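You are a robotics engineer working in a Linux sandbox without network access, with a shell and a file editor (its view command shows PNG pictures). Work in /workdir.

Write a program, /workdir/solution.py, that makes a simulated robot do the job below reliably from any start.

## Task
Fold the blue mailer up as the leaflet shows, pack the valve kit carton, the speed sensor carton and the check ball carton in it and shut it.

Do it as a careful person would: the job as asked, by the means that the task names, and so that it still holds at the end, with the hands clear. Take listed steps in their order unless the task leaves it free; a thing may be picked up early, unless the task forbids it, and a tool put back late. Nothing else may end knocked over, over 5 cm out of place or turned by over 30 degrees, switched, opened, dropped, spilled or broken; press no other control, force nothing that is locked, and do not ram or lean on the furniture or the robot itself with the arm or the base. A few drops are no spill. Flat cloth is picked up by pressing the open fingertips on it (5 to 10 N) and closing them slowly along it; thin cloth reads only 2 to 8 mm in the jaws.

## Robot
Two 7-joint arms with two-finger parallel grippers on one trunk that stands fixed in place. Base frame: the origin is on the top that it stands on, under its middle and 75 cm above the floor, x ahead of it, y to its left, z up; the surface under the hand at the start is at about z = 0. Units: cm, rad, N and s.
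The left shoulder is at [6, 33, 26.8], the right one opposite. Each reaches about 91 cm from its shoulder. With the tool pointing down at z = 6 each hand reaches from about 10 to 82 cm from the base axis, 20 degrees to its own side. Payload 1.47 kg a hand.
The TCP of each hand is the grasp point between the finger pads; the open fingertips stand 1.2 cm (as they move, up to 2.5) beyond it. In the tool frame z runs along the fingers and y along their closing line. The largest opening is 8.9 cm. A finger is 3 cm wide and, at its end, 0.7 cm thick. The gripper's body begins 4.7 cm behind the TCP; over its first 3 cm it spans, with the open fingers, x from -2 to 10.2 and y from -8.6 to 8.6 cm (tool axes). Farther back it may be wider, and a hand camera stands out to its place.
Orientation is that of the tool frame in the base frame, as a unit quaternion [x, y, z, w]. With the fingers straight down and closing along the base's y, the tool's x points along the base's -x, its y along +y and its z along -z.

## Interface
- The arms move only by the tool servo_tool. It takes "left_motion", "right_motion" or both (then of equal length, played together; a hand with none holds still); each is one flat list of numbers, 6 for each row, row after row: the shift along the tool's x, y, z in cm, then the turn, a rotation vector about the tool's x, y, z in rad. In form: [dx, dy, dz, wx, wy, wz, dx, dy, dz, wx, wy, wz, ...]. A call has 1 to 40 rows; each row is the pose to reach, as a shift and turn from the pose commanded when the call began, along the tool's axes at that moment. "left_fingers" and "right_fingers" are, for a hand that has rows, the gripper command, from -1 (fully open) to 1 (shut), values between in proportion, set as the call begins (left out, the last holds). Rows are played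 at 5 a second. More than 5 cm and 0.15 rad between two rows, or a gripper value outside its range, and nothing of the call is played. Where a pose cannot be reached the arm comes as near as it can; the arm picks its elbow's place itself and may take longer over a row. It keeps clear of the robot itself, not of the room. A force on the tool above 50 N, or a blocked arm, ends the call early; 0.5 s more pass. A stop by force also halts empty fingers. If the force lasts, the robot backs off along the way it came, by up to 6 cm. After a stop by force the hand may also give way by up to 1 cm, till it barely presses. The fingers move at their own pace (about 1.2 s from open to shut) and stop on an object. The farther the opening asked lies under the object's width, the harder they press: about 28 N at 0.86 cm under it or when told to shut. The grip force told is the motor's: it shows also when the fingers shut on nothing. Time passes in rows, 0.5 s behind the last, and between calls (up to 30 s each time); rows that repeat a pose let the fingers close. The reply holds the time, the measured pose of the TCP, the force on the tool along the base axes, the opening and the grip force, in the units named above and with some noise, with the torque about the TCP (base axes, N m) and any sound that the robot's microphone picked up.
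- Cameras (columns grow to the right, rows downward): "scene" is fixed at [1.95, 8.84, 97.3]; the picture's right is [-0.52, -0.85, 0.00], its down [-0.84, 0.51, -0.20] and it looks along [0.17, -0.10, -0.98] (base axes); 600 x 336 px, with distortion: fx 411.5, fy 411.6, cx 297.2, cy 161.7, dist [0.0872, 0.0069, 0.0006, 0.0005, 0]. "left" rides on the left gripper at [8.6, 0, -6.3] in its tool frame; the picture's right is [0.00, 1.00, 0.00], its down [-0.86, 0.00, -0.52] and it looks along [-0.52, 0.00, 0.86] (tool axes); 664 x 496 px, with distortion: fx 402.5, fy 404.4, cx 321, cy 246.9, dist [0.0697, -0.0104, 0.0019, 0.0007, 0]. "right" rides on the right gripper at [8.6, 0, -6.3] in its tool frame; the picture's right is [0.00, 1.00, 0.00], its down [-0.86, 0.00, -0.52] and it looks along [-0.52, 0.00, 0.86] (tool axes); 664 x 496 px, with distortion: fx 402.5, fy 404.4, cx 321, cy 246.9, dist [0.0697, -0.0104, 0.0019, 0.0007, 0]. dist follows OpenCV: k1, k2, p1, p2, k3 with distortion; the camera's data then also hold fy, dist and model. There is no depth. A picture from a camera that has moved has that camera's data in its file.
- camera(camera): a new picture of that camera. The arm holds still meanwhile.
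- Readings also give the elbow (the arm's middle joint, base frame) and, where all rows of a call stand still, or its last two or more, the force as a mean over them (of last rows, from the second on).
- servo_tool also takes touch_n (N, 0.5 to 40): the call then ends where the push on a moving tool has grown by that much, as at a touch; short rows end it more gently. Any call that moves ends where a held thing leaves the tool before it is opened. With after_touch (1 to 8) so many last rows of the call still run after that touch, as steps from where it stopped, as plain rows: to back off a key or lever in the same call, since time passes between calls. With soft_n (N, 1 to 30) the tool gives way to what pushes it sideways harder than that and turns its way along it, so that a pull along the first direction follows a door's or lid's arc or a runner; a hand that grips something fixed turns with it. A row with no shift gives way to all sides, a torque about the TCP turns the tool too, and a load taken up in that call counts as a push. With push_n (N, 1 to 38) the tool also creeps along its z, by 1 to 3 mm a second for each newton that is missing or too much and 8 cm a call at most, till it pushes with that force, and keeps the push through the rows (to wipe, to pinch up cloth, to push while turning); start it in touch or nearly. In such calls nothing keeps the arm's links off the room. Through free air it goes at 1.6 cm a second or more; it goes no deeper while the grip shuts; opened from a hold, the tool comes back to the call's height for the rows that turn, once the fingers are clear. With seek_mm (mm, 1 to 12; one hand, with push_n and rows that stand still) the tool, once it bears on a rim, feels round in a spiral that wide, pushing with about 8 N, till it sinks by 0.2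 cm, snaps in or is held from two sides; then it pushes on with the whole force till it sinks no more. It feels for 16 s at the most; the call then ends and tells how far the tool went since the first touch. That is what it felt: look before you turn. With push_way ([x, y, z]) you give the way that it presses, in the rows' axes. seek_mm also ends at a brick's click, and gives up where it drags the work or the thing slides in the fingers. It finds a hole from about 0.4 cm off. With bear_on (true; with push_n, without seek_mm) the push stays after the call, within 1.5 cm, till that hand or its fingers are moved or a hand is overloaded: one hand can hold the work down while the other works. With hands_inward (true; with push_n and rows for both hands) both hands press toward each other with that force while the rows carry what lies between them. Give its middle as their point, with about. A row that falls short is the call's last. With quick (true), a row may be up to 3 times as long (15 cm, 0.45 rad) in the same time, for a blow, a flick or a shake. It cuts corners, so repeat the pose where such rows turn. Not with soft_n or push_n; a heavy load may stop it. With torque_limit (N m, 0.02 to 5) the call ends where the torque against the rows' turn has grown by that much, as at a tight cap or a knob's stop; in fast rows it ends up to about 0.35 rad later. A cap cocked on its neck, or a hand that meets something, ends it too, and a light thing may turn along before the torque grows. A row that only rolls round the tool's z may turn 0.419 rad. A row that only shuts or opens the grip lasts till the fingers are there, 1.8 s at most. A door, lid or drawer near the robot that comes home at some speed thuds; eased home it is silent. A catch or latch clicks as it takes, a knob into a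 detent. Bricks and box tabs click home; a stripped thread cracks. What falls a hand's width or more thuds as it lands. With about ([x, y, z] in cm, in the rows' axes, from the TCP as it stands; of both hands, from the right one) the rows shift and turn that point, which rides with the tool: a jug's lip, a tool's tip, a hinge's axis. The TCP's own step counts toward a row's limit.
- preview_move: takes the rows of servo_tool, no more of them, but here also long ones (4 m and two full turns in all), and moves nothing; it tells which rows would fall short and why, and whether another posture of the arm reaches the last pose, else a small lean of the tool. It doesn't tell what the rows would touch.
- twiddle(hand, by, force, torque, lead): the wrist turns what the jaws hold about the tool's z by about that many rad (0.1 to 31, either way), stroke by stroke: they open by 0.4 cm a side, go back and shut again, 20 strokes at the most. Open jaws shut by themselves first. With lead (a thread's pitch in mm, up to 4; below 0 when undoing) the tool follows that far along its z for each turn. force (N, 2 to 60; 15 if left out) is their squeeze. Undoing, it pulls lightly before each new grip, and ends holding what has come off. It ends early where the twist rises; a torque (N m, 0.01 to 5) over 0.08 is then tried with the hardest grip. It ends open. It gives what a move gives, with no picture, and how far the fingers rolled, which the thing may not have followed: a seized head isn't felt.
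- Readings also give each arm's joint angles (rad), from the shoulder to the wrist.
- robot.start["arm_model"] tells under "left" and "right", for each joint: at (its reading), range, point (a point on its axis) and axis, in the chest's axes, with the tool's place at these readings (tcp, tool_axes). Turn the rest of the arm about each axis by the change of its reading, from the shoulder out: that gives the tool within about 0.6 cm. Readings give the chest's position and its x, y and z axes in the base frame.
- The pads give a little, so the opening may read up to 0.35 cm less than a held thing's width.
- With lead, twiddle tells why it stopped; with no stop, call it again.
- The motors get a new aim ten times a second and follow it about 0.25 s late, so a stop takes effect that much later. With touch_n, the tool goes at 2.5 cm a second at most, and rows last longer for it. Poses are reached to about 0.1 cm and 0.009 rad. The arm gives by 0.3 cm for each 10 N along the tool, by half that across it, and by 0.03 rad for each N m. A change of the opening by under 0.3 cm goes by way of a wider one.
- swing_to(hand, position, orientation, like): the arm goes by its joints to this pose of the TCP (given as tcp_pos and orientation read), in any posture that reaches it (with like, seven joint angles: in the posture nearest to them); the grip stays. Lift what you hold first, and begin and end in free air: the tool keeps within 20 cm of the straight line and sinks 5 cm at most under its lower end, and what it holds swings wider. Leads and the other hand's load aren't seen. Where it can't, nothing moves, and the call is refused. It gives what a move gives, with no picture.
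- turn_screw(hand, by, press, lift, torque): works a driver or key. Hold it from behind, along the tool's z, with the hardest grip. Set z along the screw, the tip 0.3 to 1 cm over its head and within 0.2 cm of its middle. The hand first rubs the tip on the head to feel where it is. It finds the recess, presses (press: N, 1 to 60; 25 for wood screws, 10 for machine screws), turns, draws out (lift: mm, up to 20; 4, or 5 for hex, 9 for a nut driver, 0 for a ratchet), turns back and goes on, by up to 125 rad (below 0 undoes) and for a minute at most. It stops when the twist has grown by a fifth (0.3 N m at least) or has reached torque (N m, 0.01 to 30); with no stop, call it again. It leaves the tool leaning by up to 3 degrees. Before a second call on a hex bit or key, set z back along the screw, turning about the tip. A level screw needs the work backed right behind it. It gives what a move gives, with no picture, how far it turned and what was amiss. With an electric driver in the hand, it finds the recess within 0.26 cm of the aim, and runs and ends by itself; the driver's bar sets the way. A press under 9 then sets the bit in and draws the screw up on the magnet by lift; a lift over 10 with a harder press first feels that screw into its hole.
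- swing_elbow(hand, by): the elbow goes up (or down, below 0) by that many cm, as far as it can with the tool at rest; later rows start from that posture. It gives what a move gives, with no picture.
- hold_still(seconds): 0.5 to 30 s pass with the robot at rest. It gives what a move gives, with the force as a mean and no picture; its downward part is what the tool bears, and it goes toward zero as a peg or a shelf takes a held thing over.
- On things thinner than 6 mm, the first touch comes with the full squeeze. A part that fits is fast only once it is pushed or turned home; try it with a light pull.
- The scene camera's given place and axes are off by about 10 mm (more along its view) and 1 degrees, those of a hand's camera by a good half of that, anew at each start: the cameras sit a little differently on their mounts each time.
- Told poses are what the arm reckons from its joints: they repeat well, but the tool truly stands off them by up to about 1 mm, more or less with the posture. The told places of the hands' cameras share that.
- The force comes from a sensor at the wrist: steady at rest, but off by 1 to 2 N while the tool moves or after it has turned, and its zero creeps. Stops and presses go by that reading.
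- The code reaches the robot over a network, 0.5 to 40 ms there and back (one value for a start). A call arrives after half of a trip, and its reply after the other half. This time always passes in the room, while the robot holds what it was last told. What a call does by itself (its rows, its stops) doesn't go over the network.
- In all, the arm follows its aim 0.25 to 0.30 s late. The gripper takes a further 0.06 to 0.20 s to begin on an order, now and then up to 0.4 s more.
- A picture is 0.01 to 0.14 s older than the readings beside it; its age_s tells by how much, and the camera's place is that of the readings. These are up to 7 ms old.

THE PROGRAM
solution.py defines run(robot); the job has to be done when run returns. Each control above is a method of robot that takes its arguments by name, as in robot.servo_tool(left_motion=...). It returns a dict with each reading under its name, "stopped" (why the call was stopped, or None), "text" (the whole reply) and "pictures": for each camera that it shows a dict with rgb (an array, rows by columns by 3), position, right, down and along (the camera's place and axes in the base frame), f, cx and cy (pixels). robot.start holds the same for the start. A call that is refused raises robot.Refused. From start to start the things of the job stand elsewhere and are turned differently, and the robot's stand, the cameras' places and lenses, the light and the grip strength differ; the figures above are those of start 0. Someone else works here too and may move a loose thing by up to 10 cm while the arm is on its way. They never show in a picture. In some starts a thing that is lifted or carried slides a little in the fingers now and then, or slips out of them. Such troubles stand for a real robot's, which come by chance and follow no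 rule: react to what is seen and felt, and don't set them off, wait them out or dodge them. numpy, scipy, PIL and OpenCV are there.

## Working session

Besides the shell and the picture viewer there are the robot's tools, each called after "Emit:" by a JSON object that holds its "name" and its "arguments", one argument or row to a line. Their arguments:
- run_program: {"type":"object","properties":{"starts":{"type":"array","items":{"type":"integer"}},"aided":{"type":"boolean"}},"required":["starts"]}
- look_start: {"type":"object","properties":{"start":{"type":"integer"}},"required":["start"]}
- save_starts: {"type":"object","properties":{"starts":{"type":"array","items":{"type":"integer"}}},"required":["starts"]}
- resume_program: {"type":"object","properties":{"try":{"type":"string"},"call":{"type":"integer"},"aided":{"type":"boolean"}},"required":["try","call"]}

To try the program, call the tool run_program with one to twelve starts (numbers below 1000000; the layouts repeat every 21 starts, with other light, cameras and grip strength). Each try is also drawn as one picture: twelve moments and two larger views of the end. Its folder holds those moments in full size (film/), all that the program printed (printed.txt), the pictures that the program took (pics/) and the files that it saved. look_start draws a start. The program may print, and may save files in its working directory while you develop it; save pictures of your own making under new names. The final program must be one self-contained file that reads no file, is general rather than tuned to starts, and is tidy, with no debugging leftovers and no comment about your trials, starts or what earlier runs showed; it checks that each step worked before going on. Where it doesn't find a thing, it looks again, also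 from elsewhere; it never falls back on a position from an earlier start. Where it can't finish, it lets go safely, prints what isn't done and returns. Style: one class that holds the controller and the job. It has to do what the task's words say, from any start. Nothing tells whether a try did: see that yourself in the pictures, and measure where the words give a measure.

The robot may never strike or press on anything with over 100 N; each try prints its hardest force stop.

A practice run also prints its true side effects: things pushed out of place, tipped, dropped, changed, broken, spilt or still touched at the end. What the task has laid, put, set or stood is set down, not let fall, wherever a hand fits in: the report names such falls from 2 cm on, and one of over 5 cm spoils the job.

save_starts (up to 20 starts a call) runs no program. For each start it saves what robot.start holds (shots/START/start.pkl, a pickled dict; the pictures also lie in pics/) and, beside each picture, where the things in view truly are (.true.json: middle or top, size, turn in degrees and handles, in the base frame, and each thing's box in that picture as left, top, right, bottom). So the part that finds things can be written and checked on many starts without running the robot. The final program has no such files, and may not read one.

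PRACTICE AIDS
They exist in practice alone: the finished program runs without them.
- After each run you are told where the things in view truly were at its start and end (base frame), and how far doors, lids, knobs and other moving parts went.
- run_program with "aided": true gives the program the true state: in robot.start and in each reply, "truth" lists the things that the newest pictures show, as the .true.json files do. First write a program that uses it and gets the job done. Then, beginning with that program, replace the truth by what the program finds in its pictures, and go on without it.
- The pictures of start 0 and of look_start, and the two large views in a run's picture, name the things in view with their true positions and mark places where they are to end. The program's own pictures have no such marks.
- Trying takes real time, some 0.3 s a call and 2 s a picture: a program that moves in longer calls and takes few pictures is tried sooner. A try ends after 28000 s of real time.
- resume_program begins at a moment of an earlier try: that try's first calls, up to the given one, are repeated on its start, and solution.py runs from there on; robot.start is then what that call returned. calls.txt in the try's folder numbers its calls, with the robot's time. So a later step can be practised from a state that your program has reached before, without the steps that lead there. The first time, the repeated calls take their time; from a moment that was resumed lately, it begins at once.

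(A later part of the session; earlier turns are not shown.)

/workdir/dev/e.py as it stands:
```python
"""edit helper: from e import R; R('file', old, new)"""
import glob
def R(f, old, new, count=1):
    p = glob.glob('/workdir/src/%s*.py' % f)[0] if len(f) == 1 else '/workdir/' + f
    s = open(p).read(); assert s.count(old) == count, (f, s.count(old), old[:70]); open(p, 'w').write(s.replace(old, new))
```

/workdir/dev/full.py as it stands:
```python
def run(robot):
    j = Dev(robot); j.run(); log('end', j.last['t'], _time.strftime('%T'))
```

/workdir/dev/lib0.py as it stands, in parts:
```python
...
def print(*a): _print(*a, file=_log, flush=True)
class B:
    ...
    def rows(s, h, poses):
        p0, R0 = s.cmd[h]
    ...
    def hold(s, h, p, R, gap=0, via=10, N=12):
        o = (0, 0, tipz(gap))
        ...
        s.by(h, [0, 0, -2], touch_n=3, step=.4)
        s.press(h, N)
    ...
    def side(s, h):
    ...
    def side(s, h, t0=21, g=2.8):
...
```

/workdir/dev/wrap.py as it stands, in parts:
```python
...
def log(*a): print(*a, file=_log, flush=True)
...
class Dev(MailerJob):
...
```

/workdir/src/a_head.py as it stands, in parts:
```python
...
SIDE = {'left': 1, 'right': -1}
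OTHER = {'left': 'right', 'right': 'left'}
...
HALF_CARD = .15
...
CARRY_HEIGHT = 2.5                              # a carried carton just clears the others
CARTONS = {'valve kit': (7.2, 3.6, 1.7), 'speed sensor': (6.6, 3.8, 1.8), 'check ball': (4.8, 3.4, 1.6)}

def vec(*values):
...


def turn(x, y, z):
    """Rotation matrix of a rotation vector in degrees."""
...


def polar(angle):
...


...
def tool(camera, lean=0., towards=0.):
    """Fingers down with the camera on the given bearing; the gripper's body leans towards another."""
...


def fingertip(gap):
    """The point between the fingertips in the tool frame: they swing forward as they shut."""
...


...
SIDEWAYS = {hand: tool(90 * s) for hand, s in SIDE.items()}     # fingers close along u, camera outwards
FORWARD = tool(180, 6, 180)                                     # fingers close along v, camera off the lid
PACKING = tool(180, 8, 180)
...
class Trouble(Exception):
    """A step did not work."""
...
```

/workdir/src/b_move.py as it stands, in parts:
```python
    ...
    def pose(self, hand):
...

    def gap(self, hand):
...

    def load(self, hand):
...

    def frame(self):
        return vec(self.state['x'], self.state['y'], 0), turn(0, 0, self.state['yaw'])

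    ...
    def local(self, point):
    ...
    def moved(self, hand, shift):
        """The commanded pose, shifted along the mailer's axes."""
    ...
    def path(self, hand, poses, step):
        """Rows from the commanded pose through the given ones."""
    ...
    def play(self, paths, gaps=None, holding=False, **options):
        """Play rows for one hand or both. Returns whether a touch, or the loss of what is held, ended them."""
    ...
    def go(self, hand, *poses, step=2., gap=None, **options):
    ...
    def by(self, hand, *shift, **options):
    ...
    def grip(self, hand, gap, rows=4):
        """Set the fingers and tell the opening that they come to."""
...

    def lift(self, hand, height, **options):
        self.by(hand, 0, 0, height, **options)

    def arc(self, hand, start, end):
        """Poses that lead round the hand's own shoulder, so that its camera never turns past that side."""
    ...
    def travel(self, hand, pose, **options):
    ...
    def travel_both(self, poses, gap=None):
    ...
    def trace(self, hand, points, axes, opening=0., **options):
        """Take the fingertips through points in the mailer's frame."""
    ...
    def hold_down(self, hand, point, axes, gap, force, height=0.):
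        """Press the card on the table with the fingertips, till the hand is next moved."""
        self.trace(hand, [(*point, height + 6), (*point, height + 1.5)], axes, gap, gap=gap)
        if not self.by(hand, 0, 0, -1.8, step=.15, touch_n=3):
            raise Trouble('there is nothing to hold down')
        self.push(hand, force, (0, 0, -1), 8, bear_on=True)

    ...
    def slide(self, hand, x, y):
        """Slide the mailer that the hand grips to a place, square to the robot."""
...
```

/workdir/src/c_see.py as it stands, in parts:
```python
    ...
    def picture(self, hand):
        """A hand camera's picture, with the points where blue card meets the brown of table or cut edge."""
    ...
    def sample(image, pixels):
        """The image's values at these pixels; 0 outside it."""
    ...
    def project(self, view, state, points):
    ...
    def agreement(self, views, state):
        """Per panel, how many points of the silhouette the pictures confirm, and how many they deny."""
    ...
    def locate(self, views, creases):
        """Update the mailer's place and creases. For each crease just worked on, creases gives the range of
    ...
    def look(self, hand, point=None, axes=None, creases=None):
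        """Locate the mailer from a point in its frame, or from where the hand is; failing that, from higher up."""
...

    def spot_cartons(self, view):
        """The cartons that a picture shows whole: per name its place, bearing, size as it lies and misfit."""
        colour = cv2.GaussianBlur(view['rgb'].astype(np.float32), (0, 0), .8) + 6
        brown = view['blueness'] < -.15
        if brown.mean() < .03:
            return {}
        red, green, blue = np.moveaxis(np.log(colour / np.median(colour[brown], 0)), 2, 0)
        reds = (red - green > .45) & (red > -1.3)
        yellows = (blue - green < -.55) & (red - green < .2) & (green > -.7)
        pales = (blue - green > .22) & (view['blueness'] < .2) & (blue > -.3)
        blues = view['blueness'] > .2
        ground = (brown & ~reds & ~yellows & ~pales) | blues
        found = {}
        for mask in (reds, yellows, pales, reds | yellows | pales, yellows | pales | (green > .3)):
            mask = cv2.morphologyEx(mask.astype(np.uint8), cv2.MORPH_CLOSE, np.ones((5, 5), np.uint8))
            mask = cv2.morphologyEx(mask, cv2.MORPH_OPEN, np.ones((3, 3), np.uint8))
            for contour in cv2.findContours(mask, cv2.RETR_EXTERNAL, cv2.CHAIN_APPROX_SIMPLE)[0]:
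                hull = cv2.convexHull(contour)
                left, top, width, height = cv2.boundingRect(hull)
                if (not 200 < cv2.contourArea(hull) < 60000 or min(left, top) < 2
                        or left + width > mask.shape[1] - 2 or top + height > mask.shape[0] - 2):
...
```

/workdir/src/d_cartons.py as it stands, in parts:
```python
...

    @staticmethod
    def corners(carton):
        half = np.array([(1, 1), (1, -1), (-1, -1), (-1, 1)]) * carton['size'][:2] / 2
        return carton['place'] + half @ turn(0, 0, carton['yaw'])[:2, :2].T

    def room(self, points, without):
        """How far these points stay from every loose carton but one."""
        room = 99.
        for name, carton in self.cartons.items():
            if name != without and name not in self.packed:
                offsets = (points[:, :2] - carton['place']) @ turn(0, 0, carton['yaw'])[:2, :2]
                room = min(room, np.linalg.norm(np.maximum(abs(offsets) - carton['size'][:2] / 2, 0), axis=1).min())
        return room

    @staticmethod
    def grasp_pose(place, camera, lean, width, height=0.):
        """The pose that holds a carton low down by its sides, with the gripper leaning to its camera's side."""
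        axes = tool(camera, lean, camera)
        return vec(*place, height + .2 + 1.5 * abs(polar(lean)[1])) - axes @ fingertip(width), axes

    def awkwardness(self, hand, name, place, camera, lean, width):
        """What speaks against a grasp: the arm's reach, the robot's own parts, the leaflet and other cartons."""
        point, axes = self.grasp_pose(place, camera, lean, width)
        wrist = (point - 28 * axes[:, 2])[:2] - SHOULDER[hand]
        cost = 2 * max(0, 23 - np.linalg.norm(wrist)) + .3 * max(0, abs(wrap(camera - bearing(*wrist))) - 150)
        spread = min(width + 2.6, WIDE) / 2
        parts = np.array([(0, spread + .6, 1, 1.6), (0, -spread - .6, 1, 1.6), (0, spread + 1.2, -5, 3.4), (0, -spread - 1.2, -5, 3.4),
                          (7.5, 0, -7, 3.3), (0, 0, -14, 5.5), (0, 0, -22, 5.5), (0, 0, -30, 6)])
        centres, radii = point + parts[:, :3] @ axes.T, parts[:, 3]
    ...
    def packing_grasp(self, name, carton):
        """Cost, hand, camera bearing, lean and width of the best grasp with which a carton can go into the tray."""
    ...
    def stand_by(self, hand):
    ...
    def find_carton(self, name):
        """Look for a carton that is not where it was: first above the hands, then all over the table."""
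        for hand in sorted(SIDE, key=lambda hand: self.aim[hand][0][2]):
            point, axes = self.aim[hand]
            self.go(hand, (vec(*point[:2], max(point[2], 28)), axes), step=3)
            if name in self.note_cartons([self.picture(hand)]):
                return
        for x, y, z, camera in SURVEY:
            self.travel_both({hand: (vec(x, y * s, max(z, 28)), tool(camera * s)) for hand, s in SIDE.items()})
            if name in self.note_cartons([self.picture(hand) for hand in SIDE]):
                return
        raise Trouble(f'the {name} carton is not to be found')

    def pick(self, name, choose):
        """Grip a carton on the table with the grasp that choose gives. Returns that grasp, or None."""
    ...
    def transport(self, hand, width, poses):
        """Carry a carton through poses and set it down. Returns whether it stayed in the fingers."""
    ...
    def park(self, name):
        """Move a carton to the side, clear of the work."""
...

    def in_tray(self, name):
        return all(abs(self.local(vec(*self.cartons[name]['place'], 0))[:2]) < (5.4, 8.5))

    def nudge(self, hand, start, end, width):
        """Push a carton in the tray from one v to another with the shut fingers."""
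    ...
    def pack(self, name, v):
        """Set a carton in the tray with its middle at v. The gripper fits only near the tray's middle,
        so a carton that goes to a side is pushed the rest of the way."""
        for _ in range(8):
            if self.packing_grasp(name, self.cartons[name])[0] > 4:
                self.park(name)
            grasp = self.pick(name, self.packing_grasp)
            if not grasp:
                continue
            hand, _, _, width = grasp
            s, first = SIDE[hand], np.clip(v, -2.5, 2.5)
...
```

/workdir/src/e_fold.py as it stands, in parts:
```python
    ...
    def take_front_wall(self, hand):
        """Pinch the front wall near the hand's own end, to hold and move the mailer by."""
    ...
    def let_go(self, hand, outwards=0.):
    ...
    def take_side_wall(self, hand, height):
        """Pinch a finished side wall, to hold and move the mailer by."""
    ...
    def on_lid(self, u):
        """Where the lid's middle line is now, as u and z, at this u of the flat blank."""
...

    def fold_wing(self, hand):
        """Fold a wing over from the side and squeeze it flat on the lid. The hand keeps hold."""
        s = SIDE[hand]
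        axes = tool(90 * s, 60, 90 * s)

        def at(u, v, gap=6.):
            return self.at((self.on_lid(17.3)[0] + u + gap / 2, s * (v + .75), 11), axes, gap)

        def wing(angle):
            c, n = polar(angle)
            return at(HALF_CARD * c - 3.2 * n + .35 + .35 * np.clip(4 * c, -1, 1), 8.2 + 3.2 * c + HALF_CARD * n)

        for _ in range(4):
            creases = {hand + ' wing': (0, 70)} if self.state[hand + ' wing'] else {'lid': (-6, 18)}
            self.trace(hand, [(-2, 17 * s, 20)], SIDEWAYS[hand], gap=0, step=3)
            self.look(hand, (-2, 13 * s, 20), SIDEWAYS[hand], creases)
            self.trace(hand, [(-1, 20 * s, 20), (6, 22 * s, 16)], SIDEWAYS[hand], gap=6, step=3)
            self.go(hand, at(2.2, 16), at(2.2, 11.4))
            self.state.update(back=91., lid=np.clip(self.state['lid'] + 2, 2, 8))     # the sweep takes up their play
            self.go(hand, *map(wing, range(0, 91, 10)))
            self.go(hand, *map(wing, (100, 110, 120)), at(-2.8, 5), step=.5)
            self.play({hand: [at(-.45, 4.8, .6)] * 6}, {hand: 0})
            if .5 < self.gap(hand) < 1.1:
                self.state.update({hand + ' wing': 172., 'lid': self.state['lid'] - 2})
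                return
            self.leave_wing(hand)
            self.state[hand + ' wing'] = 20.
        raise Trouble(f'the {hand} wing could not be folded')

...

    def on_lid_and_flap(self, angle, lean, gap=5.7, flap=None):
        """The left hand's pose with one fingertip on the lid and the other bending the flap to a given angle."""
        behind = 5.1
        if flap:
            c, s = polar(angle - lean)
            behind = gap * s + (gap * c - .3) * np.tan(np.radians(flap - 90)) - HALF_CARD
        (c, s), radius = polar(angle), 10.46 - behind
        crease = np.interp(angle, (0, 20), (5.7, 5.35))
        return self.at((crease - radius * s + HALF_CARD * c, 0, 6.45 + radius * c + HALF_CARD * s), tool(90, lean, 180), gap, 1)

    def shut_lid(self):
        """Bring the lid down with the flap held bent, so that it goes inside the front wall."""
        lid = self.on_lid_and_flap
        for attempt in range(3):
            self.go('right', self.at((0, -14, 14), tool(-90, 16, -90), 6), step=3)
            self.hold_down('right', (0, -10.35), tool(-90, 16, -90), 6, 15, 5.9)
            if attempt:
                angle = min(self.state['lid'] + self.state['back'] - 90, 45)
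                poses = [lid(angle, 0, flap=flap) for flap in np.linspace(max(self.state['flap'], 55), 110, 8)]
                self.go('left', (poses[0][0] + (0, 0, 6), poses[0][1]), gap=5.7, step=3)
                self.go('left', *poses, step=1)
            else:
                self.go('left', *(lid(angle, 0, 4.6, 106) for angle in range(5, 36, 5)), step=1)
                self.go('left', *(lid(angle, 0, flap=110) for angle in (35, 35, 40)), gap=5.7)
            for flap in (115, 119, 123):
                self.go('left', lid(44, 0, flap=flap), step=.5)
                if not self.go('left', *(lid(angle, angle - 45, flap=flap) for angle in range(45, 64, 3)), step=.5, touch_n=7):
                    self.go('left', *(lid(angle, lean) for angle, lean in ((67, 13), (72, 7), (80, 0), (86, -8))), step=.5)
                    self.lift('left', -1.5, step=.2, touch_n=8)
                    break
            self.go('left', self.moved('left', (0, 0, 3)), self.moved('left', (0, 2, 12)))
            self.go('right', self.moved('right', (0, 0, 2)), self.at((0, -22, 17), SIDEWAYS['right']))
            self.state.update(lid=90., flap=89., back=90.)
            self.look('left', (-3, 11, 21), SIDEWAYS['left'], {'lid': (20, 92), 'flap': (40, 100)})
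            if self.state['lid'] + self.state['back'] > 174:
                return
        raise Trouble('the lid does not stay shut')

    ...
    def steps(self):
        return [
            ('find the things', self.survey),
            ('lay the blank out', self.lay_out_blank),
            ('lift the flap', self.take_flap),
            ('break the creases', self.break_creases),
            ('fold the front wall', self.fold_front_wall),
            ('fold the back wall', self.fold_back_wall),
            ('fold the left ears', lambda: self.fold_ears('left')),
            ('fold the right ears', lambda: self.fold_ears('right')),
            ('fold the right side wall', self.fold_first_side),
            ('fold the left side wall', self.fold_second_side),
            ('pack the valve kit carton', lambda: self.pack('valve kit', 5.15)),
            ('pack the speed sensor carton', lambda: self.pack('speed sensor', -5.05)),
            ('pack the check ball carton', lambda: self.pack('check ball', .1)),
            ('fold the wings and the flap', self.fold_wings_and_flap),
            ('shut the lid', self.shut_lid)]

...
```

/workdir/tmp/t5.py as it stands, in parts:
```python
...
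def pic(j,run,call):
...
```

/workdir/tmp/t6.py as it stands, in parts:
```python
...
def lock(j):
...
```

```bash
cd /workdir && cat > tmp/ed2.py <<'E'
from e import R
import re
R('b', """    def lift(self, hand, height, **options):
        self.by(hand, 0, 0, height, **options)
""", """    def lift(self, hand, height, **options):
        return self.by(hand, 0, 0, height, **options)
""")
R('b', """    def frame(self):
""", """    def tip_height(self, hand):
        point, axes = self.pose(hand)
        return (point + axes @ fingertip(self.gap(hand)))[2]

    def frame(self):
""")
R('b', "if not self.by(hand, 0, 0, -1.8, step=.15, touch_n=3):", "if not self.lift(hand, -1.8, step=.15, touch_n=3):")
R('c', """    def spot_cartons(self, view):
        \"\"\"The cartons that a picture shows whole: per name its place, bearing, size as it lies and misfit.\"\"\"
        colour = cv2.GaussianBlur(view['rgb'].astype(np.float32), (0, 0), .8) + 6
        brown = view['blueness'] < -.15
        if brown.mean() < .03:
            return {}
        red, green, blue = np.moveaxis(np.log(colour / np.median(colour[brown], 0)), 2, 0)
        reds = (red - green > .45) & (red > -1.3)
        yellows = (blue - green < -.55) & (red - green < .2) & (green > -.7)
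        pales = (blue - green > .22) & (view['blueness'] < .2) & (blue > -.3)
        blues = view['blueness'] > .2
        ground = (brown & ~reds & ~yellows & ~pales) | blues
""", """    @staticmethod
    def colours(view):
        \"\"\"Where a picture is yellow, pale and red, as the cartons are, and how bright: all against the table's brown.\"\"\"
        colour = cv2.GaussianBlur(view['rgb'].astype(np.float32), (0, 0), .8) + 6
        brown = view['blueness'] < -.15
        table = np.median(colour[brown], 0) if brown.mean() > .03 else vec(150, 115, 75)
        red, green, blue = np.moveaxis(np.log(colour / table), 2, 0)
        return ((blue - green < -.55) & (red - green < .2) & (green > -.7),
                (blue - green > .22) & (view['blueness'] < .2) & (blue > -.3),
                (red - green > .45) & (red > -1.3), green)

    def spot_in_tray(self, view, name):
        \"\"\"The points, as u and v, that a carton covers in that part of the tray which the front wall leaves in view.\"\"\"
        grid = np.stack(np.meshgrid(np.arange(-2.7, 5.3, .1), np.arange(-8.5, 8.6, .1), [2.05]), -1)[:, :, 0]
        origin, frame = self.frame()
        pixels = self.project(view, self.state, origin + grid @ frame.T)
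        yellow, pale, red = (cv2.morphologyEx(self.sample(mask.astype(np.uint8), pixels), cv2.MORPH_CLOSE, np.ones((size, size)))
                             for mask, size in zip(self.colours(view), (19, 5, 19)))
        mask = {'valve kit': yellow, 'speed sensor': pale & ~yellow & ~red, 'check ball': red}[name]
        count, labels = cv2.connectedComponents(cv2.morphologyEx(mask, cv2.MORPH_OPEN, np.ones((7, 7))))
        return max((grid[labels == k, :2] for k in range(1, count)), key=len, default=[])

    def spot_cartons(self, view):
        \"\"\"The cartons that a picture shows whole: per name its place, bearing, size as it lies and misfit.\"\"\"
        yellows, pales, reds, green = self.colours(view)
        blues = view['blueness'] > .2
        ground = ((view['blueness'] < -.15) & ~reds & ~yellows & ~pales) | blues
""")
s = open('/workdir/src/d_cartons.py').read()
s = s[:s.index("    def in_tray(self, name):")] + '''    def shift_tray(self, hand, y):
        """Slide the finished tray sideways by the wall on the hand's side."""
        s = SIDE[hand]
        self.stand_by(OTHER[hand])
        self.travel(hand, self.at((-2, 24 * s, 19), FORWARD))
        self.look(hand, (-2, 9 * s, 14), FORWARD)
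        self.take_side_wall(hand, 4.3)
        self.slide(hand, 25, y)
        self.let_go(hand)
        self.trace(hand, [(-2, 26 * s, 19)], FORWARD, step=3)

    def fetch(self, name):
        """Park a carton that has come to lie close by the tray, which is slid out of the way meanwhile."""
        hand = 'left' if self.cartons[name]['place'][1] > 0 else 'right'
        self.shift_tray(hand, -14 * SIDE[hand])
        self.find_carton(name)
        self.park(name)
        self.shift_tray(hand, 0)

    def drag(self, hand, start, shift):
        """Drag a carton in the tray with the shut fingers on its top."""
        u, v = np.clip(start, (-2, -7), (1.5, 7))
        axes = turn(2.5 * v + shift[1], 0, 0) @ PACKING
        self.trace(hand, [(u, v / 2, 9), (u, v, 5.5)], axes)
        if self.lift(hand, -4, step=.3, touch_n=2):
            self.go(hand, self.moved(hand, (0, 0, -.15)), self.moved(hand, (*shift, -.15)), step=.5)
        self.lift(hand, 1.5)
        self.trace(hand, [(u, v / 2, 9)], axes)

    def arrange(self, hand, name, v):
        """Bring a carton in the tray to v, and out of the way of wings and flap. Returns whether it is in the tray."""
        for tries_left in range(4, -1, -1):
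            self.trace(hand, [(-2, 0, 13)], PACKING, step=3, gap=0)
            view = self.picture(hand)
            self.locate([view], {})
            points = self.spot_in_tray(view, name)
            if len(points) < 400:
                return False
            (_, low), (back, high) = points.min(0), points.max(0)
            room = max(0, WING_ROOM - (high - low) / 2)
            shift = vec(max(0, CARTONS[name][0] / 2 + .1 - back), np.clip(v, -room, room) - (low + high) / 2)
            if np.linalg.norm(shift) < .35 or not tries_left:
                return True
            self.drag(hand, points.mean(0), shift)

    def pack(self, name, v):
        """Set a carton in the tray with its middle at v. The gripper fits only near the tray's middle,
        so a carton that goes to a side is dragged the rest of the way."""
        for _ in range(8):
            if abs(self.cartons[name]['place'][1]) < 26:
                self.fetch(name)
            elif self.packing_grasp(name, self.cartons[name])[0] > 4:
                self.park(name)
            grasp = self.pick(name, self.packing_grasp)
            if not grasp:
                continue
            hand, _, _, width = grasp
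            s, first = SIDE[hand], np.clip(v, -2.5, 2.5)
            raised = self.moved(hand, (0, 0, CARRY_HEIGHT))
            way = self.arc(hand, raised, self.at((1.5, 22 * s, 3), tool(180), width))
            way += [self.at(point, PACKING, width)
                    for point in ((.4, 15 * s, 2.8), (.4, 13.5 * s, 7.9), (.4, first, 7.9), (.4, first, 4.5))]
            self.transport(hand, width, [raised, *way])
            self.lift(hand, max(0, 11 - self.tip_height(hand)), step=3)
            place = self.aim[hand][0][:2]
            if s * place[1] > 20:
                self.find_carton(name)
                continue
            packed = self.arrange(hand, name, v)
            self.go(hand, self.at((-2, 14 * s, 14), PACKING), self.at((1.5, 22 * s, 17), tool(180)), step=3)
            if packed:
                self.packed.append(name)
                return
            self.cartons[name]['place'] = vec(place[0], 14 * s)
        raise Trouble(f'the {name} carton could not be packed')

'''
open('/workdir/src/d_cartons.py', 'w').write(s)
R('d', """            point, axes = self.aim[hand]
            self.lift(hand, -.3 - (point + axes @ fingertip(width))[2], step=.3, touch_n=2.5, holding=True)
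""", """            self.lift(hand, -.3 - self.tip_height(hand), step=.3, touch_n=2.5, holding=True)
""")
R('a', """CARTONS = {""", """WING_ROOM = 6.9                                 # the lid's wings come down beyond this v
CARTONS = {""")
R('e', "'valve kit', 5.15", "'valve kit', 5.1")
R('e', "'speed sensor', -5.05", "'speed sensor', -4.9")
R('e', "'check ball', .1)", "'check ball', .15)")
s = open('/workdir/src/e_fold.py').read()
a, b = s.index("    def fold_wing(self, hand):"), s.index("    def on_lid_and_flap")
s = s[:a] + '''    def fold_wing(self, hand, waiting, rows):
        """Fold a wing over from the side while the other hand holds the tray. That hand then goes through the points
        in waiting, and the wing is squeezed flat on the lid for so many rows. The hand keeps hold."""
        s, holder = SIDE[hand], OTHER[hand]
        axes = tool(90 * s, 60, 90 * s)

        def at(u, v, gap=6.):
            return self.at((self.on_lid(17.3)[0] + u + gap / 2, s * (v + .75), 11), axes, gap)

        def wing(angle):
            c, n = polar(angle)
            return at(HALF_CARD * c - 3.2 * n + .35 + .35 * np.clip(4 * c, -1, 1), 8.2 + 3.2 * c + HALF_CARD * n)

        for _ in range(4):
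            creases = {hand + ' wing': (0, 70)} if self.state[hand + ' wing'] else {'lid': (-6, 18)}
            self.take_front_wall(holder)
            self.trace(hand, [(-2, 17 * s, 20)], SIDEWAYS[hand], gap=0, step=3)
            self.look(hand, (-2, 13 * s, 20), SIDEWAYS[hand], creases)
            self.trace(hand, [(-1, 20 * s, 20), (6, 22 * s, 16)], SIDEWAYS[hand], gap=6, step=3)
            self.go(hand, at(2.2, 16), at(2.2, 11.4))
            self.state.update(back=91., lid=np.clip(self.state['lid'] + 2, 2, 8))     # the sweep takes up their play
            self.go(hand, *map(wing, range(0, 91, 10)))
            self.go(hand, *map(wing, (100, 110, 120)), at(-2.8, 5), step=.5)
            self.play({hand: [at(-2.4, 4.9, 2.6)] * 3}, {hand: 2.6})
            self.let_go(holder)
            self.trace(holder, waiting, SIDEWAYS[holder], 4.6, gap=4.6, step=3)
            self.play({hand: [at(-.45, 4.8, .6)] * rows}, {hand: 0})
            if .5 < self.gap(hand) < 1.1:
                self.state['lid'] -= 2
                return
            self.leave_wing(hand)
            self.trace(holder, waiting[::-1], SIDEWAYS[holder], 4.6, step=3)
            self.state[hand + ' wing'] = 20.
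        raise Trouble(f'the {hand} wing could not be folded')

    def leave_wing(self, hand):
        s = SIDE[hand]
        self.grip(hand, 6)
        self.go(hand, self.moved(hand, (-.5, 3 * s, 0)), self.moved(hand, (-1.5, 11 * s, 0)),
                self.at((0, 21 * s, 17), SIDEWAYS[hand]))
        self.state[hand + ' wing'] = 96.

    def fold_wings_and_flap(self):
        """Fold both wings; then, while the right hand still holds its wing and the lid, the flap.
        The longer a wing is squeezed, the less it springs back: it is to end just past square."""
        def flap(angle):
            c, s = polar(angle)
            u = self.on_lid(20)[0] + 2.65 - 3.8 * s + HALF_CARD * c + .35 * np.clip(4 * c, -1, 1)
            return u, 0, 16.9 + 3.8 * c + HALF_CARD * s

        self.travel_both({hand: self.at((0, 20 * s, 18), SIDEWAYS[hand]) for hand, s in SIDE.items()})
        self.fold_wing('left', [(-3, -17, 14)], 10)
        self.leave_wing('left')
        self.fold_wing('right', [(-4, 8, 25), (10.5, 0, 25), (10.5, 0, 20.8)], 4)
        self.trace('left', map(flap, np.linspace(0, 105, 9)), SIDEWAYS['left'], 4.6, step=3)
        self.leave_wing('right')
        self.state.update(flap=100., lid=8.)
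        self.look('right', (0, -22, 19), SIDEWAYS['right'], {'lid': (0, 20)})

''' + s[b:]
open('/workdir/src/e_fold.py', 'w').write(s)
R('e', """            for flap in (115, 119, 123):
""", """            home = False
            for flap in (115, 119, 123):
""")
R('e', """                    self.lift('left', -1.5, step=.2, touch_n=8)
                    break
""", """                    for force in (8, 25):
                        if not home:
                            self.lift('left', -1.5, step=.2, touch_n=force)
                            home = self.tip_height('left') < 7.1
                    break
""")
R('e', """            if self.state['lid'] + self.state['back'] > 174:
                return
""", """            if self.state['lid'] + self.state['back'] > 165:
                if home:
                    return
                raise Trouble('something in the tray keeps the lid from going right down')
""")
E
PYTHONPATH=dev python3 tmp/ed2.py; cat > tmp/t7.py <<'E'
import sys; sys.path.insert(0,'/workdir/tmp')
from t6 import *
for r,c in (('56',263),('58',271),('60',284),('61',283),('62',331),('53',320),('54',291),('46',295),('46',263),('57',267)):
    j=job(); v=pic(j,'071_start'+r,c); j.state=dict(v['state']); lock(j); t0=time.time(); ok=j.locate([v],{})
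    o=[]
    for n in P.CARTONS:
        p=j.spot_in_tray(v,n); T=v['T'][n]; tl=j.local(np.array(T['centre']))
        o.append('%s %d'%(n[:5],len(p))+(' back %.2f(%.2f) mid %.2f(%.2f) w%.1f'%(p[:,0].max(),tl[0]+P.CARTONS[n][0]/2,(p[:,1].min()+p[:,1].max())/2,tl[1],np.ptp(p[:,1])) if len(p) else ''))
    print(r,c,ok,j.agreement([v],j.state).sum(1),'%.1f'%(time.time()-t0),*o)
E
python3 tmp/t7.py
```

```text
56 263 True [110.  11.] 0.2 valve 1972 back 3.90(3.91) mid 5.50(5.41) w3.4 speed 0 check 0
58 271 True [116.   7.] 0.1 valve 1939 back 4.10(4.19) mid 5.40(5.47) w3.4 speed 2521 back 3.70(3.67) mid -5.40(-5.43) w3.8 check 1915 back 2.90(2.93) mid 0.05(0.07) w3.3
60 284 True [114.   7.] 0.1 valve 1499 back 3.90(4.02) mid 5.60(5.59) w3.4 speed 2515 back 3.50(3.38) mid -5.25(-5.31) w3.9 check 1815 back 2.40(2.50) mid 0.20(0.19) w3.4
61 283 True [112.   5.] 0.1 valve 2442 back 4.00(4.13) mid 5.55(5.55) w3.5 speed 2573 back 3.80(3.77) mid -5.30(-5.45) w3.8 check 1927 back 2.70(2.80) mid 0.15(0.05) w3.5
62 331 True [111.   6.] 0.1 valve 1567 back 4.00(4.16) mid 5.45(5.48) w3.5 speed 2534 back 3.60(3.63) mid -5.35(-5.42) w3.9 check 1911 back 2.70(2.95) mid 0.20(0.08) w3.4
53 320 True [109.   5.] 0.1 valve 1968 back 4.10(4.16) mid 5.50(5.60) w3.4 speed 2632 back 3.80(3.69) mid -5.35(-5.30) w3.9 check 2016 back 2.90(2.92) mid 0.15(0.10) w3.5
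54 291 True [112.   8.] 0.1 valve 2393 back 3.90(3.81) mid 5.45(5.47) w3.5 speed 2552 back 3.70(3.43) mid -5.35(-5.33) w3.9 check 1954 back 2.80(2.87) mid 0.15(0.17) w3.5
46 295 True [114.   8.] 0.1 valve 1529 back 3.90(3.97) mid 5.55(5.57) w3.5 speed 2631 back 3.80(3.76) mid -5.45(-5.43) w3.9 check 1987 back 2.80(2.96) mid 0.15(0.17) w3.5
46 263 True [112.  10.] 0.1 valve 1857 back 3.90(3.96) mid 5.40(5.44) w3.4 speed 323 back 1.90(5.20) mid 6.55(-37.86) w0.9 check 0
57 267 True [99.  1.] 0.1 valve 1759 back 4.00(3.90) mid 5.55(5.49) w3.5 speed 264 back 1.20(11.27) mid 6.60(-33.45) w1.0 check 0
```

```bash
cd /workdir && sed -i 's/(19, 5, 19)/(29, 5, 21)/' src/c_see.py && sed -i 's/len(points) < 400/len(points) < 500/' src/d_cartons.py && python3 tmp/t7.py | cut -c1-150 && cat > dev/x.py <<'E'
def resume(robot, f):
    j = Dev(robot); d = pickle.load(open(f, 'rb')); d.pop('n'); d.pop('aim')
    for k, v in d.items(): setattr(j, k, v)
    return j
def run(robot):
    j = resume(robot, '/workdir/runs/071_start54/step13.pkl')
    def truth():
        T = j.robot.T
        log('  T', T['blue mailer']['centre'], T['blue mailer']['yaw'], *[(n[:5], T[n]['centre'], T[n]['yaw']) for n in CARTONS if n in T])
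    j.go('right', j.at((-2, -14, 14), PACKING), step=3, gap=0)
    for n, v in (('speed sensor', -3.8), ('valve kit', 4), ('speed sensor', -4.9), ('valve kit', 5.1)):
        log(n, v, j.arrange('right', n, v)); truth()
    j.go('right', j.at((-2, -14, 14), PACKING), j.at((1.5, -22, 17), tool(180)), step=3)
    j.shift_tray('right', 14); j.shift_tray('right', 0)
    j.first = 13; j.run()
E
dev/b dev dev/x.py
```

```text
56 263 True [110.  11.] 0.2 valve 3809 back 5.20(3.91) mid 6.15(5.41) w4.7 speed 0 check 0
58 271 True [116.   7.] 0.1 valve 3004 back 5.20(4.19) mid 6.10(5.47) w4.8 speed 2521 back 3.70(3.67) mid -5.40(-5.43) w3.8 check 1915 back 2.90(2.93)
60 284 True [114.   7.] 0.1 valve 3318 back 5.20(4.02) mid 6.20(5.59) w4.6 speed 2515 back 3.50(3.38) mid -5.25(-5.31) w3.9 check 1815 back 2.40(2.50)
61 283 True [112.   5.] 0.1 valve 3840 back 5.20(4.13) mid 6.15(5.55) w4.7 speed 2573 back 3.80(3.77) mid -5.30(-5.45) w3.8 check 1927 back 2.70(2.80)
62 331 True [111.   6.] 0.1 valve 3045 back 5.20(4.16) mid 6.10(5.48) w4.8 speed 2534 back 3.60(3.63) mid -5.35(-5.42) w3.9 check 1911 back 2.70(2.95)
53 320 True [109.   5.] 0.1 valve 3398 back 5.20(4.16) mid 6.15(5.60) w4.7 speed 2632 back 3.80(3.69) mid -5.35(-5.30) w3.9 check 2016 back 2.90(2.92)
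54 291 True [112.   8.] 0.1 valve 3662 back 5.20(3.81) mid 6.10(5.47) w4.8 speed 2552 back 3.70(3.43) mid -5.35(-5.33) w3.9 check 1954 back 2.80(2.87)
46 295 True [114.   8.] 0.1 valve 2945 back 5.20(3.97) mid 6.15(5.57) w4.7 speed 2631 back 3.80(3.76) mid -5.45(-5.43) w3.9 check 1987 back 2.80(2.96)
46 263 True [112.  10.] 0.1 valve 2775 back 5.20(3.96) mid 6.10(5.44) w4.8 speed 323 back 1.90(5.20) mid 6.55(-37.86) w0.9 check 0
57 267 True [99.  1.] 0.1 valve 3840 back 5.20(3.90) mid 6.15(5.49) w4.7 speed 0 check 0
```

Emit:
{"name": "resume_program", "arguments": {
  "try": "071_start54",
  "call": 292,
  "aided": true
}}

```text
start 54: the program ran to its end; ended at 908 s after 207 calls; force stops 0; side effects: none; picture: runs/073_start54/film.png
truly, at the start (base frame, cm): blue mailer middle [11.0, -15.5, 0.2], turned -77.0 degrees; valve kit carton middle [27.2, 9.6, 0.9], turned 36.0 degrees; blue mailer inside top [11.4, -15.4, 0.3], turned -77.0 degrees; speed sensor carton middle [8.5, -52.0, 0.9], turned 0.0 degrees; check ball carton middle [20.6, -44.4, 0.8], turned 4.0 degrees; leaflet middle [50.5, -11.0, 13.3], turned -94.0 degrees; blue mailer tuck flap middle [35.3, -10.0, 0.2], turned to 0.0 degrees (shut 90.0, open 0.0); blue mailer left lid wing middle [25.2, -1.5, 0.2], turned to 0.0 degrees (shut 90.0, open 0.0); blue mailer lid middle [27.5, -11.8, 0.2], turned to 0.0 degrees (shut 90.0, open 0.0); blue mailer left back ear middle [16.7, -2.6, 0.2], turned to -0.0 degrees (shut 90.0, open 0.0); blue mailer back wall middle [19.3, -13.6, 0.2], turned to -0.0 degrees (shut 90.0, open 0.0)
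truly, at the end (base frame, cm): blue mailer left wall top middle [25.1, 8.9, 6.5], turned to 81.0 degrees (shut 90.0, open 0.0); blue mailer left lid wing middle [25.2, 7.9, 3.9], turned to 94.7 degrees (shut 90.0, open 0.0); blue mailer lid middle [25.0, -0.1, 6.2], turned to 91.3 degrees (shut 90.0, open 0.0); blue mailer left inner wall middle [25.1, 8.5, 3.5], turned to 98.3 degrees (shut 90.0, open 0.0); blue mailer left front ear middle [22.1, 8.9, 3.2], turned to 89.5 degrees (shut 90.0, open 0.0); blue mailer left outer wall middle [25.1, 9.2, 3.3], turned to 89.6 degrees (shut 90.0, open 0.0); blue mailer right wall top middle [24.8, -9.2, 6.5], turned to 81.1 degrees (shut 90.0, open 0.0); blue mailer front wall middle [19.5, 0.0, 3.3], turned to 89.1 degrees (shut 90.0, open 0.0); blue mailer tuck flap middle [19.8, 0.0, 3.2], turned to 88.3 degrees (shut 90.0, open 0.0); blue mailer right outer wall middle [24.8, -9.5, 3.3], turned to 89.6 degrees (shut 90.0, open 0.0); blue mailer right lid wing middle [24.9, -8.0, 3.9], turned to 98.3 degrees (shut 90.0, open 0.0); blue mailer right inner wall middle [24.8, -8.8, 3.5], turned to 98.1 degrees (shut 90.0, open 0.0); blue mailer right front ear middle [21.7, -9.1, 3.2], turned to 89.5 degrees (shut 90.0, open 0.0); blue mailer back wall middle [30.3, -0.2, 3.3], turned to 91.2 degrees (shut 90.0, open 0.0); leaflet middle [50.5, -11.0, 13.3], turned -94.0 degrees
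truly, parts that move: blue mailer tuck flap turns from 90 (shut) to 0 (open) degrees: 0 at the start, 0 to 112.9 on the way, 88.3 at the end; blue mailer left lid wing turns from 90 (shut) to 0 (open) degrees: 0 at the start, -0.2 to 172 on the way, 94.7 at the end; blue mailer lid turns from 90 (shut) to 0 (open) degrees: 0 at the start, -0.9 to 91.3 on the way, 91.3 at the end; blue mailer left back ear turns from 90 (shut) to 0 (open) degrees: -0 at the start, -0 to 89.5 on the way, 89.5 at the end; blue mailer back wall turns from 90 (shut) to 0 (open) degrees: -0 at the start, -0 to 91.2 on the way, 91.2 at the end; blue mailer right lid wing turns from 90 (shut) to 0 (open) degrees: -0 at the start, -0 to 172 on the way, 98.3 at the end; blue mailer right wall top turns from 90 (shut) to 0 (open) degrees: 80.9 at the start, 80.9 to 81.1 on the way, 81.1 at the end; blue mailer right outer wall turns from 90 (shut) to 0 (open) degrees: 89.6 at the start, 89.6 to 90.4 on the way, 89.6 at the end
```

```bash
cd /workdir && grep -E "^  T|^valve|^speed|drag|slide|take_side|let_go|ERR" runs/073_start54/log.txt | sed 's/was asked.*//; s/stopped in row//' | awk 'NR<16 || /^  T|^valve|^speed|slide|take_side|let_go|ERR/' | cut -c1-150 | head -50; dev/c 073 54 14 130 | tail -22
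```

```text
  4 trace:303<drag:836 r [ 0.5  -5.39  5.42] F [ 0.  0. -0.] g 0.0   
  5 lift:250<drag:837 r [ 0.5  -5.37  2.34] F [-0. -0.  1.] g 0.0    13 (right hand): TOUCH 
  6 drag:838<arrange:856 r [ 0.49 -3.71  2.36] F [ 1. -1.  5.] g 0.0   
  7 lift:250<drag:839 r [ 0.4  -3.86  3.66] F [ 0. -0.  0.] g 0.0   
  8 trace:303<drag:840 r [ 0.52 -2.67  9.05] F [-0. -0. -0.] g 0.0   
  11 trace:303<drag:836 r [ 0.54 -5.15  5.54] F [-0. -0.  0.] g 0.0   
  12 lift:250<drag:837 r [ 0.46 -5.18  2.33] F [ 0. -1.  1.] g 0.0    13 (right hand): TOUCH 
  13 drag:838<arrange:856 r [ 0.49 -3.81  2.32] F [-1. -2.  5.] g 0.0   
  14 lift:250<drag:839 r [ 0.44 -3.86  3.64] F [0. 0. 0.] g 0.0   
  15 trace:303<drag:840 r [ 0.46 -2.64  8.83] F [ 0. -0. -0.] g 0.0   
  18 trace:303<drag:836 r [ 0.46 -5.06  5.59] F [ 0. -0. -0.] g 0.0   
  19 lift:250<drag:837 r [ 0.4  -5.07  2.33] F [-0. -0.  1.] g 0.0    13 (right hand): TOUCH 
  20 drag:838<arrange:856 r [ 0.44 -3.83  2.33] F [-0. -3.  7.] g 0.0   
  21 lift:250<drag:839 r [ 0.42 -3.73  3.61] F [ 0. -0. -0.] g 0.0   
  22 trace:303<drag:840 r [ 0.49 -2.6   9.04] F [-0. -0. -0.] g 0.0   
speed sensor -3.8 True
  T [25.1, 0.9, 0.2] -90.0 ('valve', [25.3, 6.4, 1.2], 0.0) ('speed', [25.4, -4.0, 1.2], 180.0) ('check', [25.6, 1.1, 1.1], -179.0)
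valve kit 4 True
  T [25.2, 0.7, 0.2] -90.0 ('valve', [25.6, 5.3, 1.2], -3.0) ('speed', [25.5, -4.3, 1.2], 180.0) ('check', [25.8, 0.8, 1.1], -179.0)
speed sensor -4.9 True
  T [25.2, 0.7, 0.2] -90.0 ('valve', [25.6, 5.3, 1.2], -3.0) ('speed', [25.5, -4.3, 1.2], 180.0) ('check', [25.8, 0.8, 1.1], -179.0)
valve kit 5.1 True
  T [25.4, 1.3, 0.2] -90.0 ('valve', [25.7, 6.0, 1.2], -3.0) ('speed', [25.7, -3.6, 1.2], -180.0) ('check', [26.0, 1.5, 1.1], -179.0)
  99 take_side_wall:1258<shift_tray:819 r [-0.03 -8.92  9.07] F [ 0.  0. -0.] g 4.0   
  100 take_side_wall:1259<shift_tray:819 r [ 0.01 -8.98  4.29] F [-0. -0.  0.] g 4.0   
  102 slide:319<shift_tray:820 r [-0.45  3.8   4.29] F [-1. -1.  4.] g 0.95   
  103 grip:242<let_go:1118 r [ 0.02 -8.94  4.21] F [-0. -0. -0.] g 2.95   
  104 let_go:1119<shift_tray:821 r [-0.01 -8.96 13.25] F [-0. -0. -0.] g 2.95   
  110 take_side_wall:1258<shift_tray:819 r [-0.04 -9.19  8.89] F [ 0. -0. -0.] g 3.96   
  111 take_side_wall:1259<shift_tray:819 r [-0.06 -9.19  4.18] F [ 0.  0. -0.] g 3.96   
  113 slide:319<shift_tray:820 r [ -0.15 -23.26   4.12] F [-0. -0.  0.] g 0.95   
  114 grip:242<let_go:1118 r [-0.09 -9.18  4.26] F [-0.  0. -0.] g 2.95   
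  115 let_go:1119<shift_tray:821 r [-0.05 -9.12 13.22] F [ 0.  0. -0.] g 2.95   
  138 grip:242<let_go:1118 r [-5.44 -6.37  2.46] F [ 0. -0. -0.] g 3.01   
  139 let_go:1119<fold_wing:1310 r [-5.48 -6.3  11.5 ] F [ 0.  0. -0.] g 3.01   
  165 grip:242<let_go:1118 l [-5.54  5.88  2.44] F [0. 0. 0.] g 3.01   
  166 let_go:1119<fold_wing:1310 l [-5.51  5.91 11.43] F [ 0.  0. -0.] g 3.01   
  182 shut_lid:1367 l [-0.88 -0.08 12.64] F [-1. -0.  5.] g 4.72 ERR 0.4/1 J[-0.08 -0.45  1.11  2.47  0.5   0.94  2.23]  
 186 shut_lid l [-0.82 0.01 10.08] F [0 0 6] g 5.89 
 ~ ([24.9, -0.2, 0.2], -91.0) flap 112, Rwing 98, lid 43, Lwing 95, front 90
 188 shut_lid l [-1.68 0.03 7.84] F [1 -3 3] g 5.89 
 ~ ([24.9, -0.2, 0.2], -91.0) flap 113, lid 61, Rwing 98, front 90, Lwing 95
 190 shut_lid l [-2.29 0.26 7.75] F [0 1 0] g 5.72 STOP4 LEFT
 191 shut_lid l [-2.75 -0.16 7.63] F [0 1 3] g 5.76 
 ~ ([25.0, -0.1, 0.2], -91.0) lid 82, Rwing 98, flap 97, front 90, Lwing 95
 ~ ([25.0, -0.1, 0.2], -91.0) lid 82, Rwing 98, flap 97, front 90, Lwing 95
 194 lift l [-2.41 -0.31 6.54] F [-1 0 2] g 5.76 STOP8 TOUCH 
 ~ ([25.0, -0.1, 0.2], -91.0) lid 91, Rwing 98, front 89, back 91, Lwing 95
 196 shut_lid l [-2.54 1.81 18.55] F [0 0 0] g 5.72 
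 ~ ([25.0, -0.1, 0.2], -91.0) Rwing 98, lid 91, back 91, front 89, Lwing 95
 198 shut_lid r [-0.09 -10.83 7.72] F [0 0 0] g 5.92 STOP3 LEFT
 199 shut_lid r [0.04 -22.03 17.36] F [0 0 0] g 5.92 
 ~ ([25.0, -0.1, 0.2], -91.0) lid 91, front 89, Lwing 95, back 91, Rwing 98
 ~ ([25.0, -0.1, 0.2], -91.0) lid 91, front 89, Lwing 95, back 91, Rwing 98
 202 look l [-3.12 10.97 21.19] F [0 0 0] g 5.72 
* 203 locate OK [117 0] [25.06 -0.14 -0.9] err [0.11 0.01] front 91?, back 92?, lid 92/91, flap 89, Lfe 90/90?, Lbe 90?, Lwing 95/
 204 grip l [-3.1 11.09 21.4] F [0 0 0] g 6.71 
 205 lift l [-3.03 11.18 26.06] F [0 0 0] g 6.71 
 206 grip r [-0.32 -21.9 17.56] F [0 -1 0] g 6.91 
 207 lift r [-0.38 -21.93 26.07] F [0 -1 0] g 6.91 
```

```bash
cd /workdir && cat > tmp/ed3.py <<'E'
from e import R
s = open('/workdir/src/d_cartons.py').read()
a, b = s.index("    def drag(self"), s.index("    def pack(self")
s = s[:a] + '''    def nudge(self, hand, u, start, end):
        """Push the side of a carton in the tray from one v to another with the shut fingers."""
        way = np.sign(end - start)
        start, end = np.clip((start - 1.9 * way, end - 1.3 * way), -7.3, 7.3)
        axes = turn(2.5 * max(start, end, key=abs), 0, 0) @ PACKING
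        self.trace(hand, [(u, start, 9), (u, start, 4.5)], axes)
        if not self.trace(hand, [(u, start, .9)], axes, step=.5, touch_n=5):
            self.trace(hand, [(u, end, .9)], axes, step=.5, touch_n=5)
        self.go(hand, self.moved(hand, (0, -.4 * way, .3)), self.moved(hand, (0, -.4 * way, 8)), step=3)

    def arrange(self, hand, name, v):
        """Bring a carton in the tray to v, out of the way of the wings. Returns whether it is in the tray."""
        for tries_left in (2, 1, 0):
            self.trace(hand, [(-2, 0, 13)], PACKING, step=3, gap=0)
            view = self.picture(hand)
            self.locate([view], {})
            points = self.spot_in_tray(view, name)
            if len(points) < 500:
                return False
            low, high = points[:, 1].min(), points[:, 1].max()
            room = max(0, WING_ROOM - (high - low) / 2)
            shift = np.clip(v, -room, room) - (low + high) / 2
            if abs(shift) < .5 or not tries_left:
                return True
            side = low if shift > 0 else high
            self.nudge(hand, np.clip(points[:, 0].mean(), -2, 1.5), side, side + shift)

''' + s[b:]
s = s.replace("is dragged the rest", "is pushed the rest")
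open('/workdir/src/d_cartons.py', 'w').write(s)
R('c', """        yellow, pale, red = (cv2.morphologyEx(self.sample(mask.astype(np.uint8), pixels), cv2.MORPH_CLOSE, np.ones((size, size)))
                             for mask, size in zip(self.colours(view), (29, 5, 21)))
        mask = {'valve kit': yellow, 'speed sensor': pale & ~yellow & ~red, 'check ball': red}[name]
        count, labels = cv2.connectedComponents(cv2.morphologyEx(mask, cv2.MORPH_OPEN, np.ones((7, 7))))
        return max((grid[labels == k, :2] for k in range(1, count)), key=len, default=[])
""", """
        def patch(mask):
            mask = cv2.morphologyEx(mask, cv2.MORPH_OPEN, np.ones((3, 3)))
            outlines, _ = cv2.findContours(cv2.dilate(mask, np.ones((7, 7))), cv2.RETR_EXTERNAL, cv2.CHAIN_APPROX_SIMPLE)
            if outlines:
                mask &= cv2.drawContours(np.zeros_like(mask), [max(outlines, key=cv2.contourArea)], 0, 1, -1)
                cv2.fillConvexPoly(mask, cv2.convexHull(cv2.findNonZero(mask)), 1)
            return mask

        yellow, pale, red = (self.sample(mask.astype(np.uint8), pixels) for mask in self.colours(view)[:3])
        yellow, red = patch(yellow), patch(red)
        return grid[{'valve kit': yellow, 'speed sensor': patch(pale & ~yellow & ~red), 'check ball': red}[name] > 0, :2]
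""")
E
PYTHONPATH=dev python3 tmp/ed3.py; python3 tmp/t7.py | cut -c1-190; dev/b dev dev/full.py; cat dev/s
```

```text
56 263 True [110.  11.] 0.2 valve 2096 back 3.90(3.91) mid 5.50(5.41) w3.4 speed 0 check 0
58 271 True [116.   7.] 0.2 valve 2280 back 4.10(4.19) mid 5.40(5.47) w3.4 speed 2533 back 3.70(3.67) mid -5.40(-5.43) w3.8 check 1672 back 2.90(2.93) mid 0.05(0.07) w3.3
60 284 True [114.   7.] 0.2 valve 2202 back 3.90(4.02) mid 5.60(5.59) w3.4 speed 2513 back 3.50(3.38) mid -5.25(-5.31) w3.9 check 1689 back 2.40(2.50) mid 0.20(0.19) w3.4
61 283 True [112.   5.] 0.2 valve 2372 back 4.00(4.13) mid 5.55(5.55) w3.5 speed 2570 back 3.80(3.77) mid -5.30(-5.45) w3.8 check 1707 back 2.70(2.80) mid 0.15(0.05) w3.5
62 331 True [111.   6.] 0.2 valve 2236 back 4.00(4.16) mid 5.45(5.48) w3.5 speed 2541 back 3.60(3.63) mid -5.35(-5.42) w3.9 check 1711 back 2.80(2.95) mid 0.15(0.08) w3.5
53 320 True [109.   5.] 0.2 valve 2406 back 4.10(4.16) mid 5.50(5.60) w3.4 speed 2629 back 3.80(3.69) mid -5.35(-5.30) w3.9 check 1768 back 2.90(2.92) mid 0.15(0.10) w3.5
54 291 True [112.   8.] 0.2 valve 2361 back 3.90(3.81) mid 5.45(5.47) w3.5 speed 2558 back 3.70(3.43) mid -5.35(-5.33) w3.9 check 1697 back 2.80(2.87) mid 0.20(0.17) w3.4
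46 295 True [114.   8.] 0.3 valve 2178 back 3.90(3.97) mid 5.55(5.57) w3.5 speed 2626 back 3.80(3.76) mid -5.45(-5.43) w3.9 check 1733 back 2.80(2.96) mid 0.10(0.17) w3.4
46 263 True [112.  10.] 0.3 valve 1748 back 3.90(3.96) mid 5.45(5.44) w3.5 speed 169 back 1.10(5.20) mid 6.55(-37.86) w0.9 check 0
57 267 True [99.  1.] 0.2 valve 2190 back 4.00(3.90) mid 5.55(5.49) w3.5 speed 0 check 0
#!/bin/bash
# dev/s [run]: one-glance summary of each try of a run
cd /workdir; n=${1:-$(ls runs | tail -1 | cut -d_ -f1)}
for d in runs/${n}_*; do echo "## $d $(grep '^=====' $d/log.txt | tail -1 | cut -c6-60) | $(tail -1 $d/log.txt | cut -c1-30)"; grep -h "^!!!!!\|FAILED\|passed its limit\|blocked\|thud\|SIDE" $d/log.txt | cut -c1-${2:-170} | head -${3:-6}; done
```

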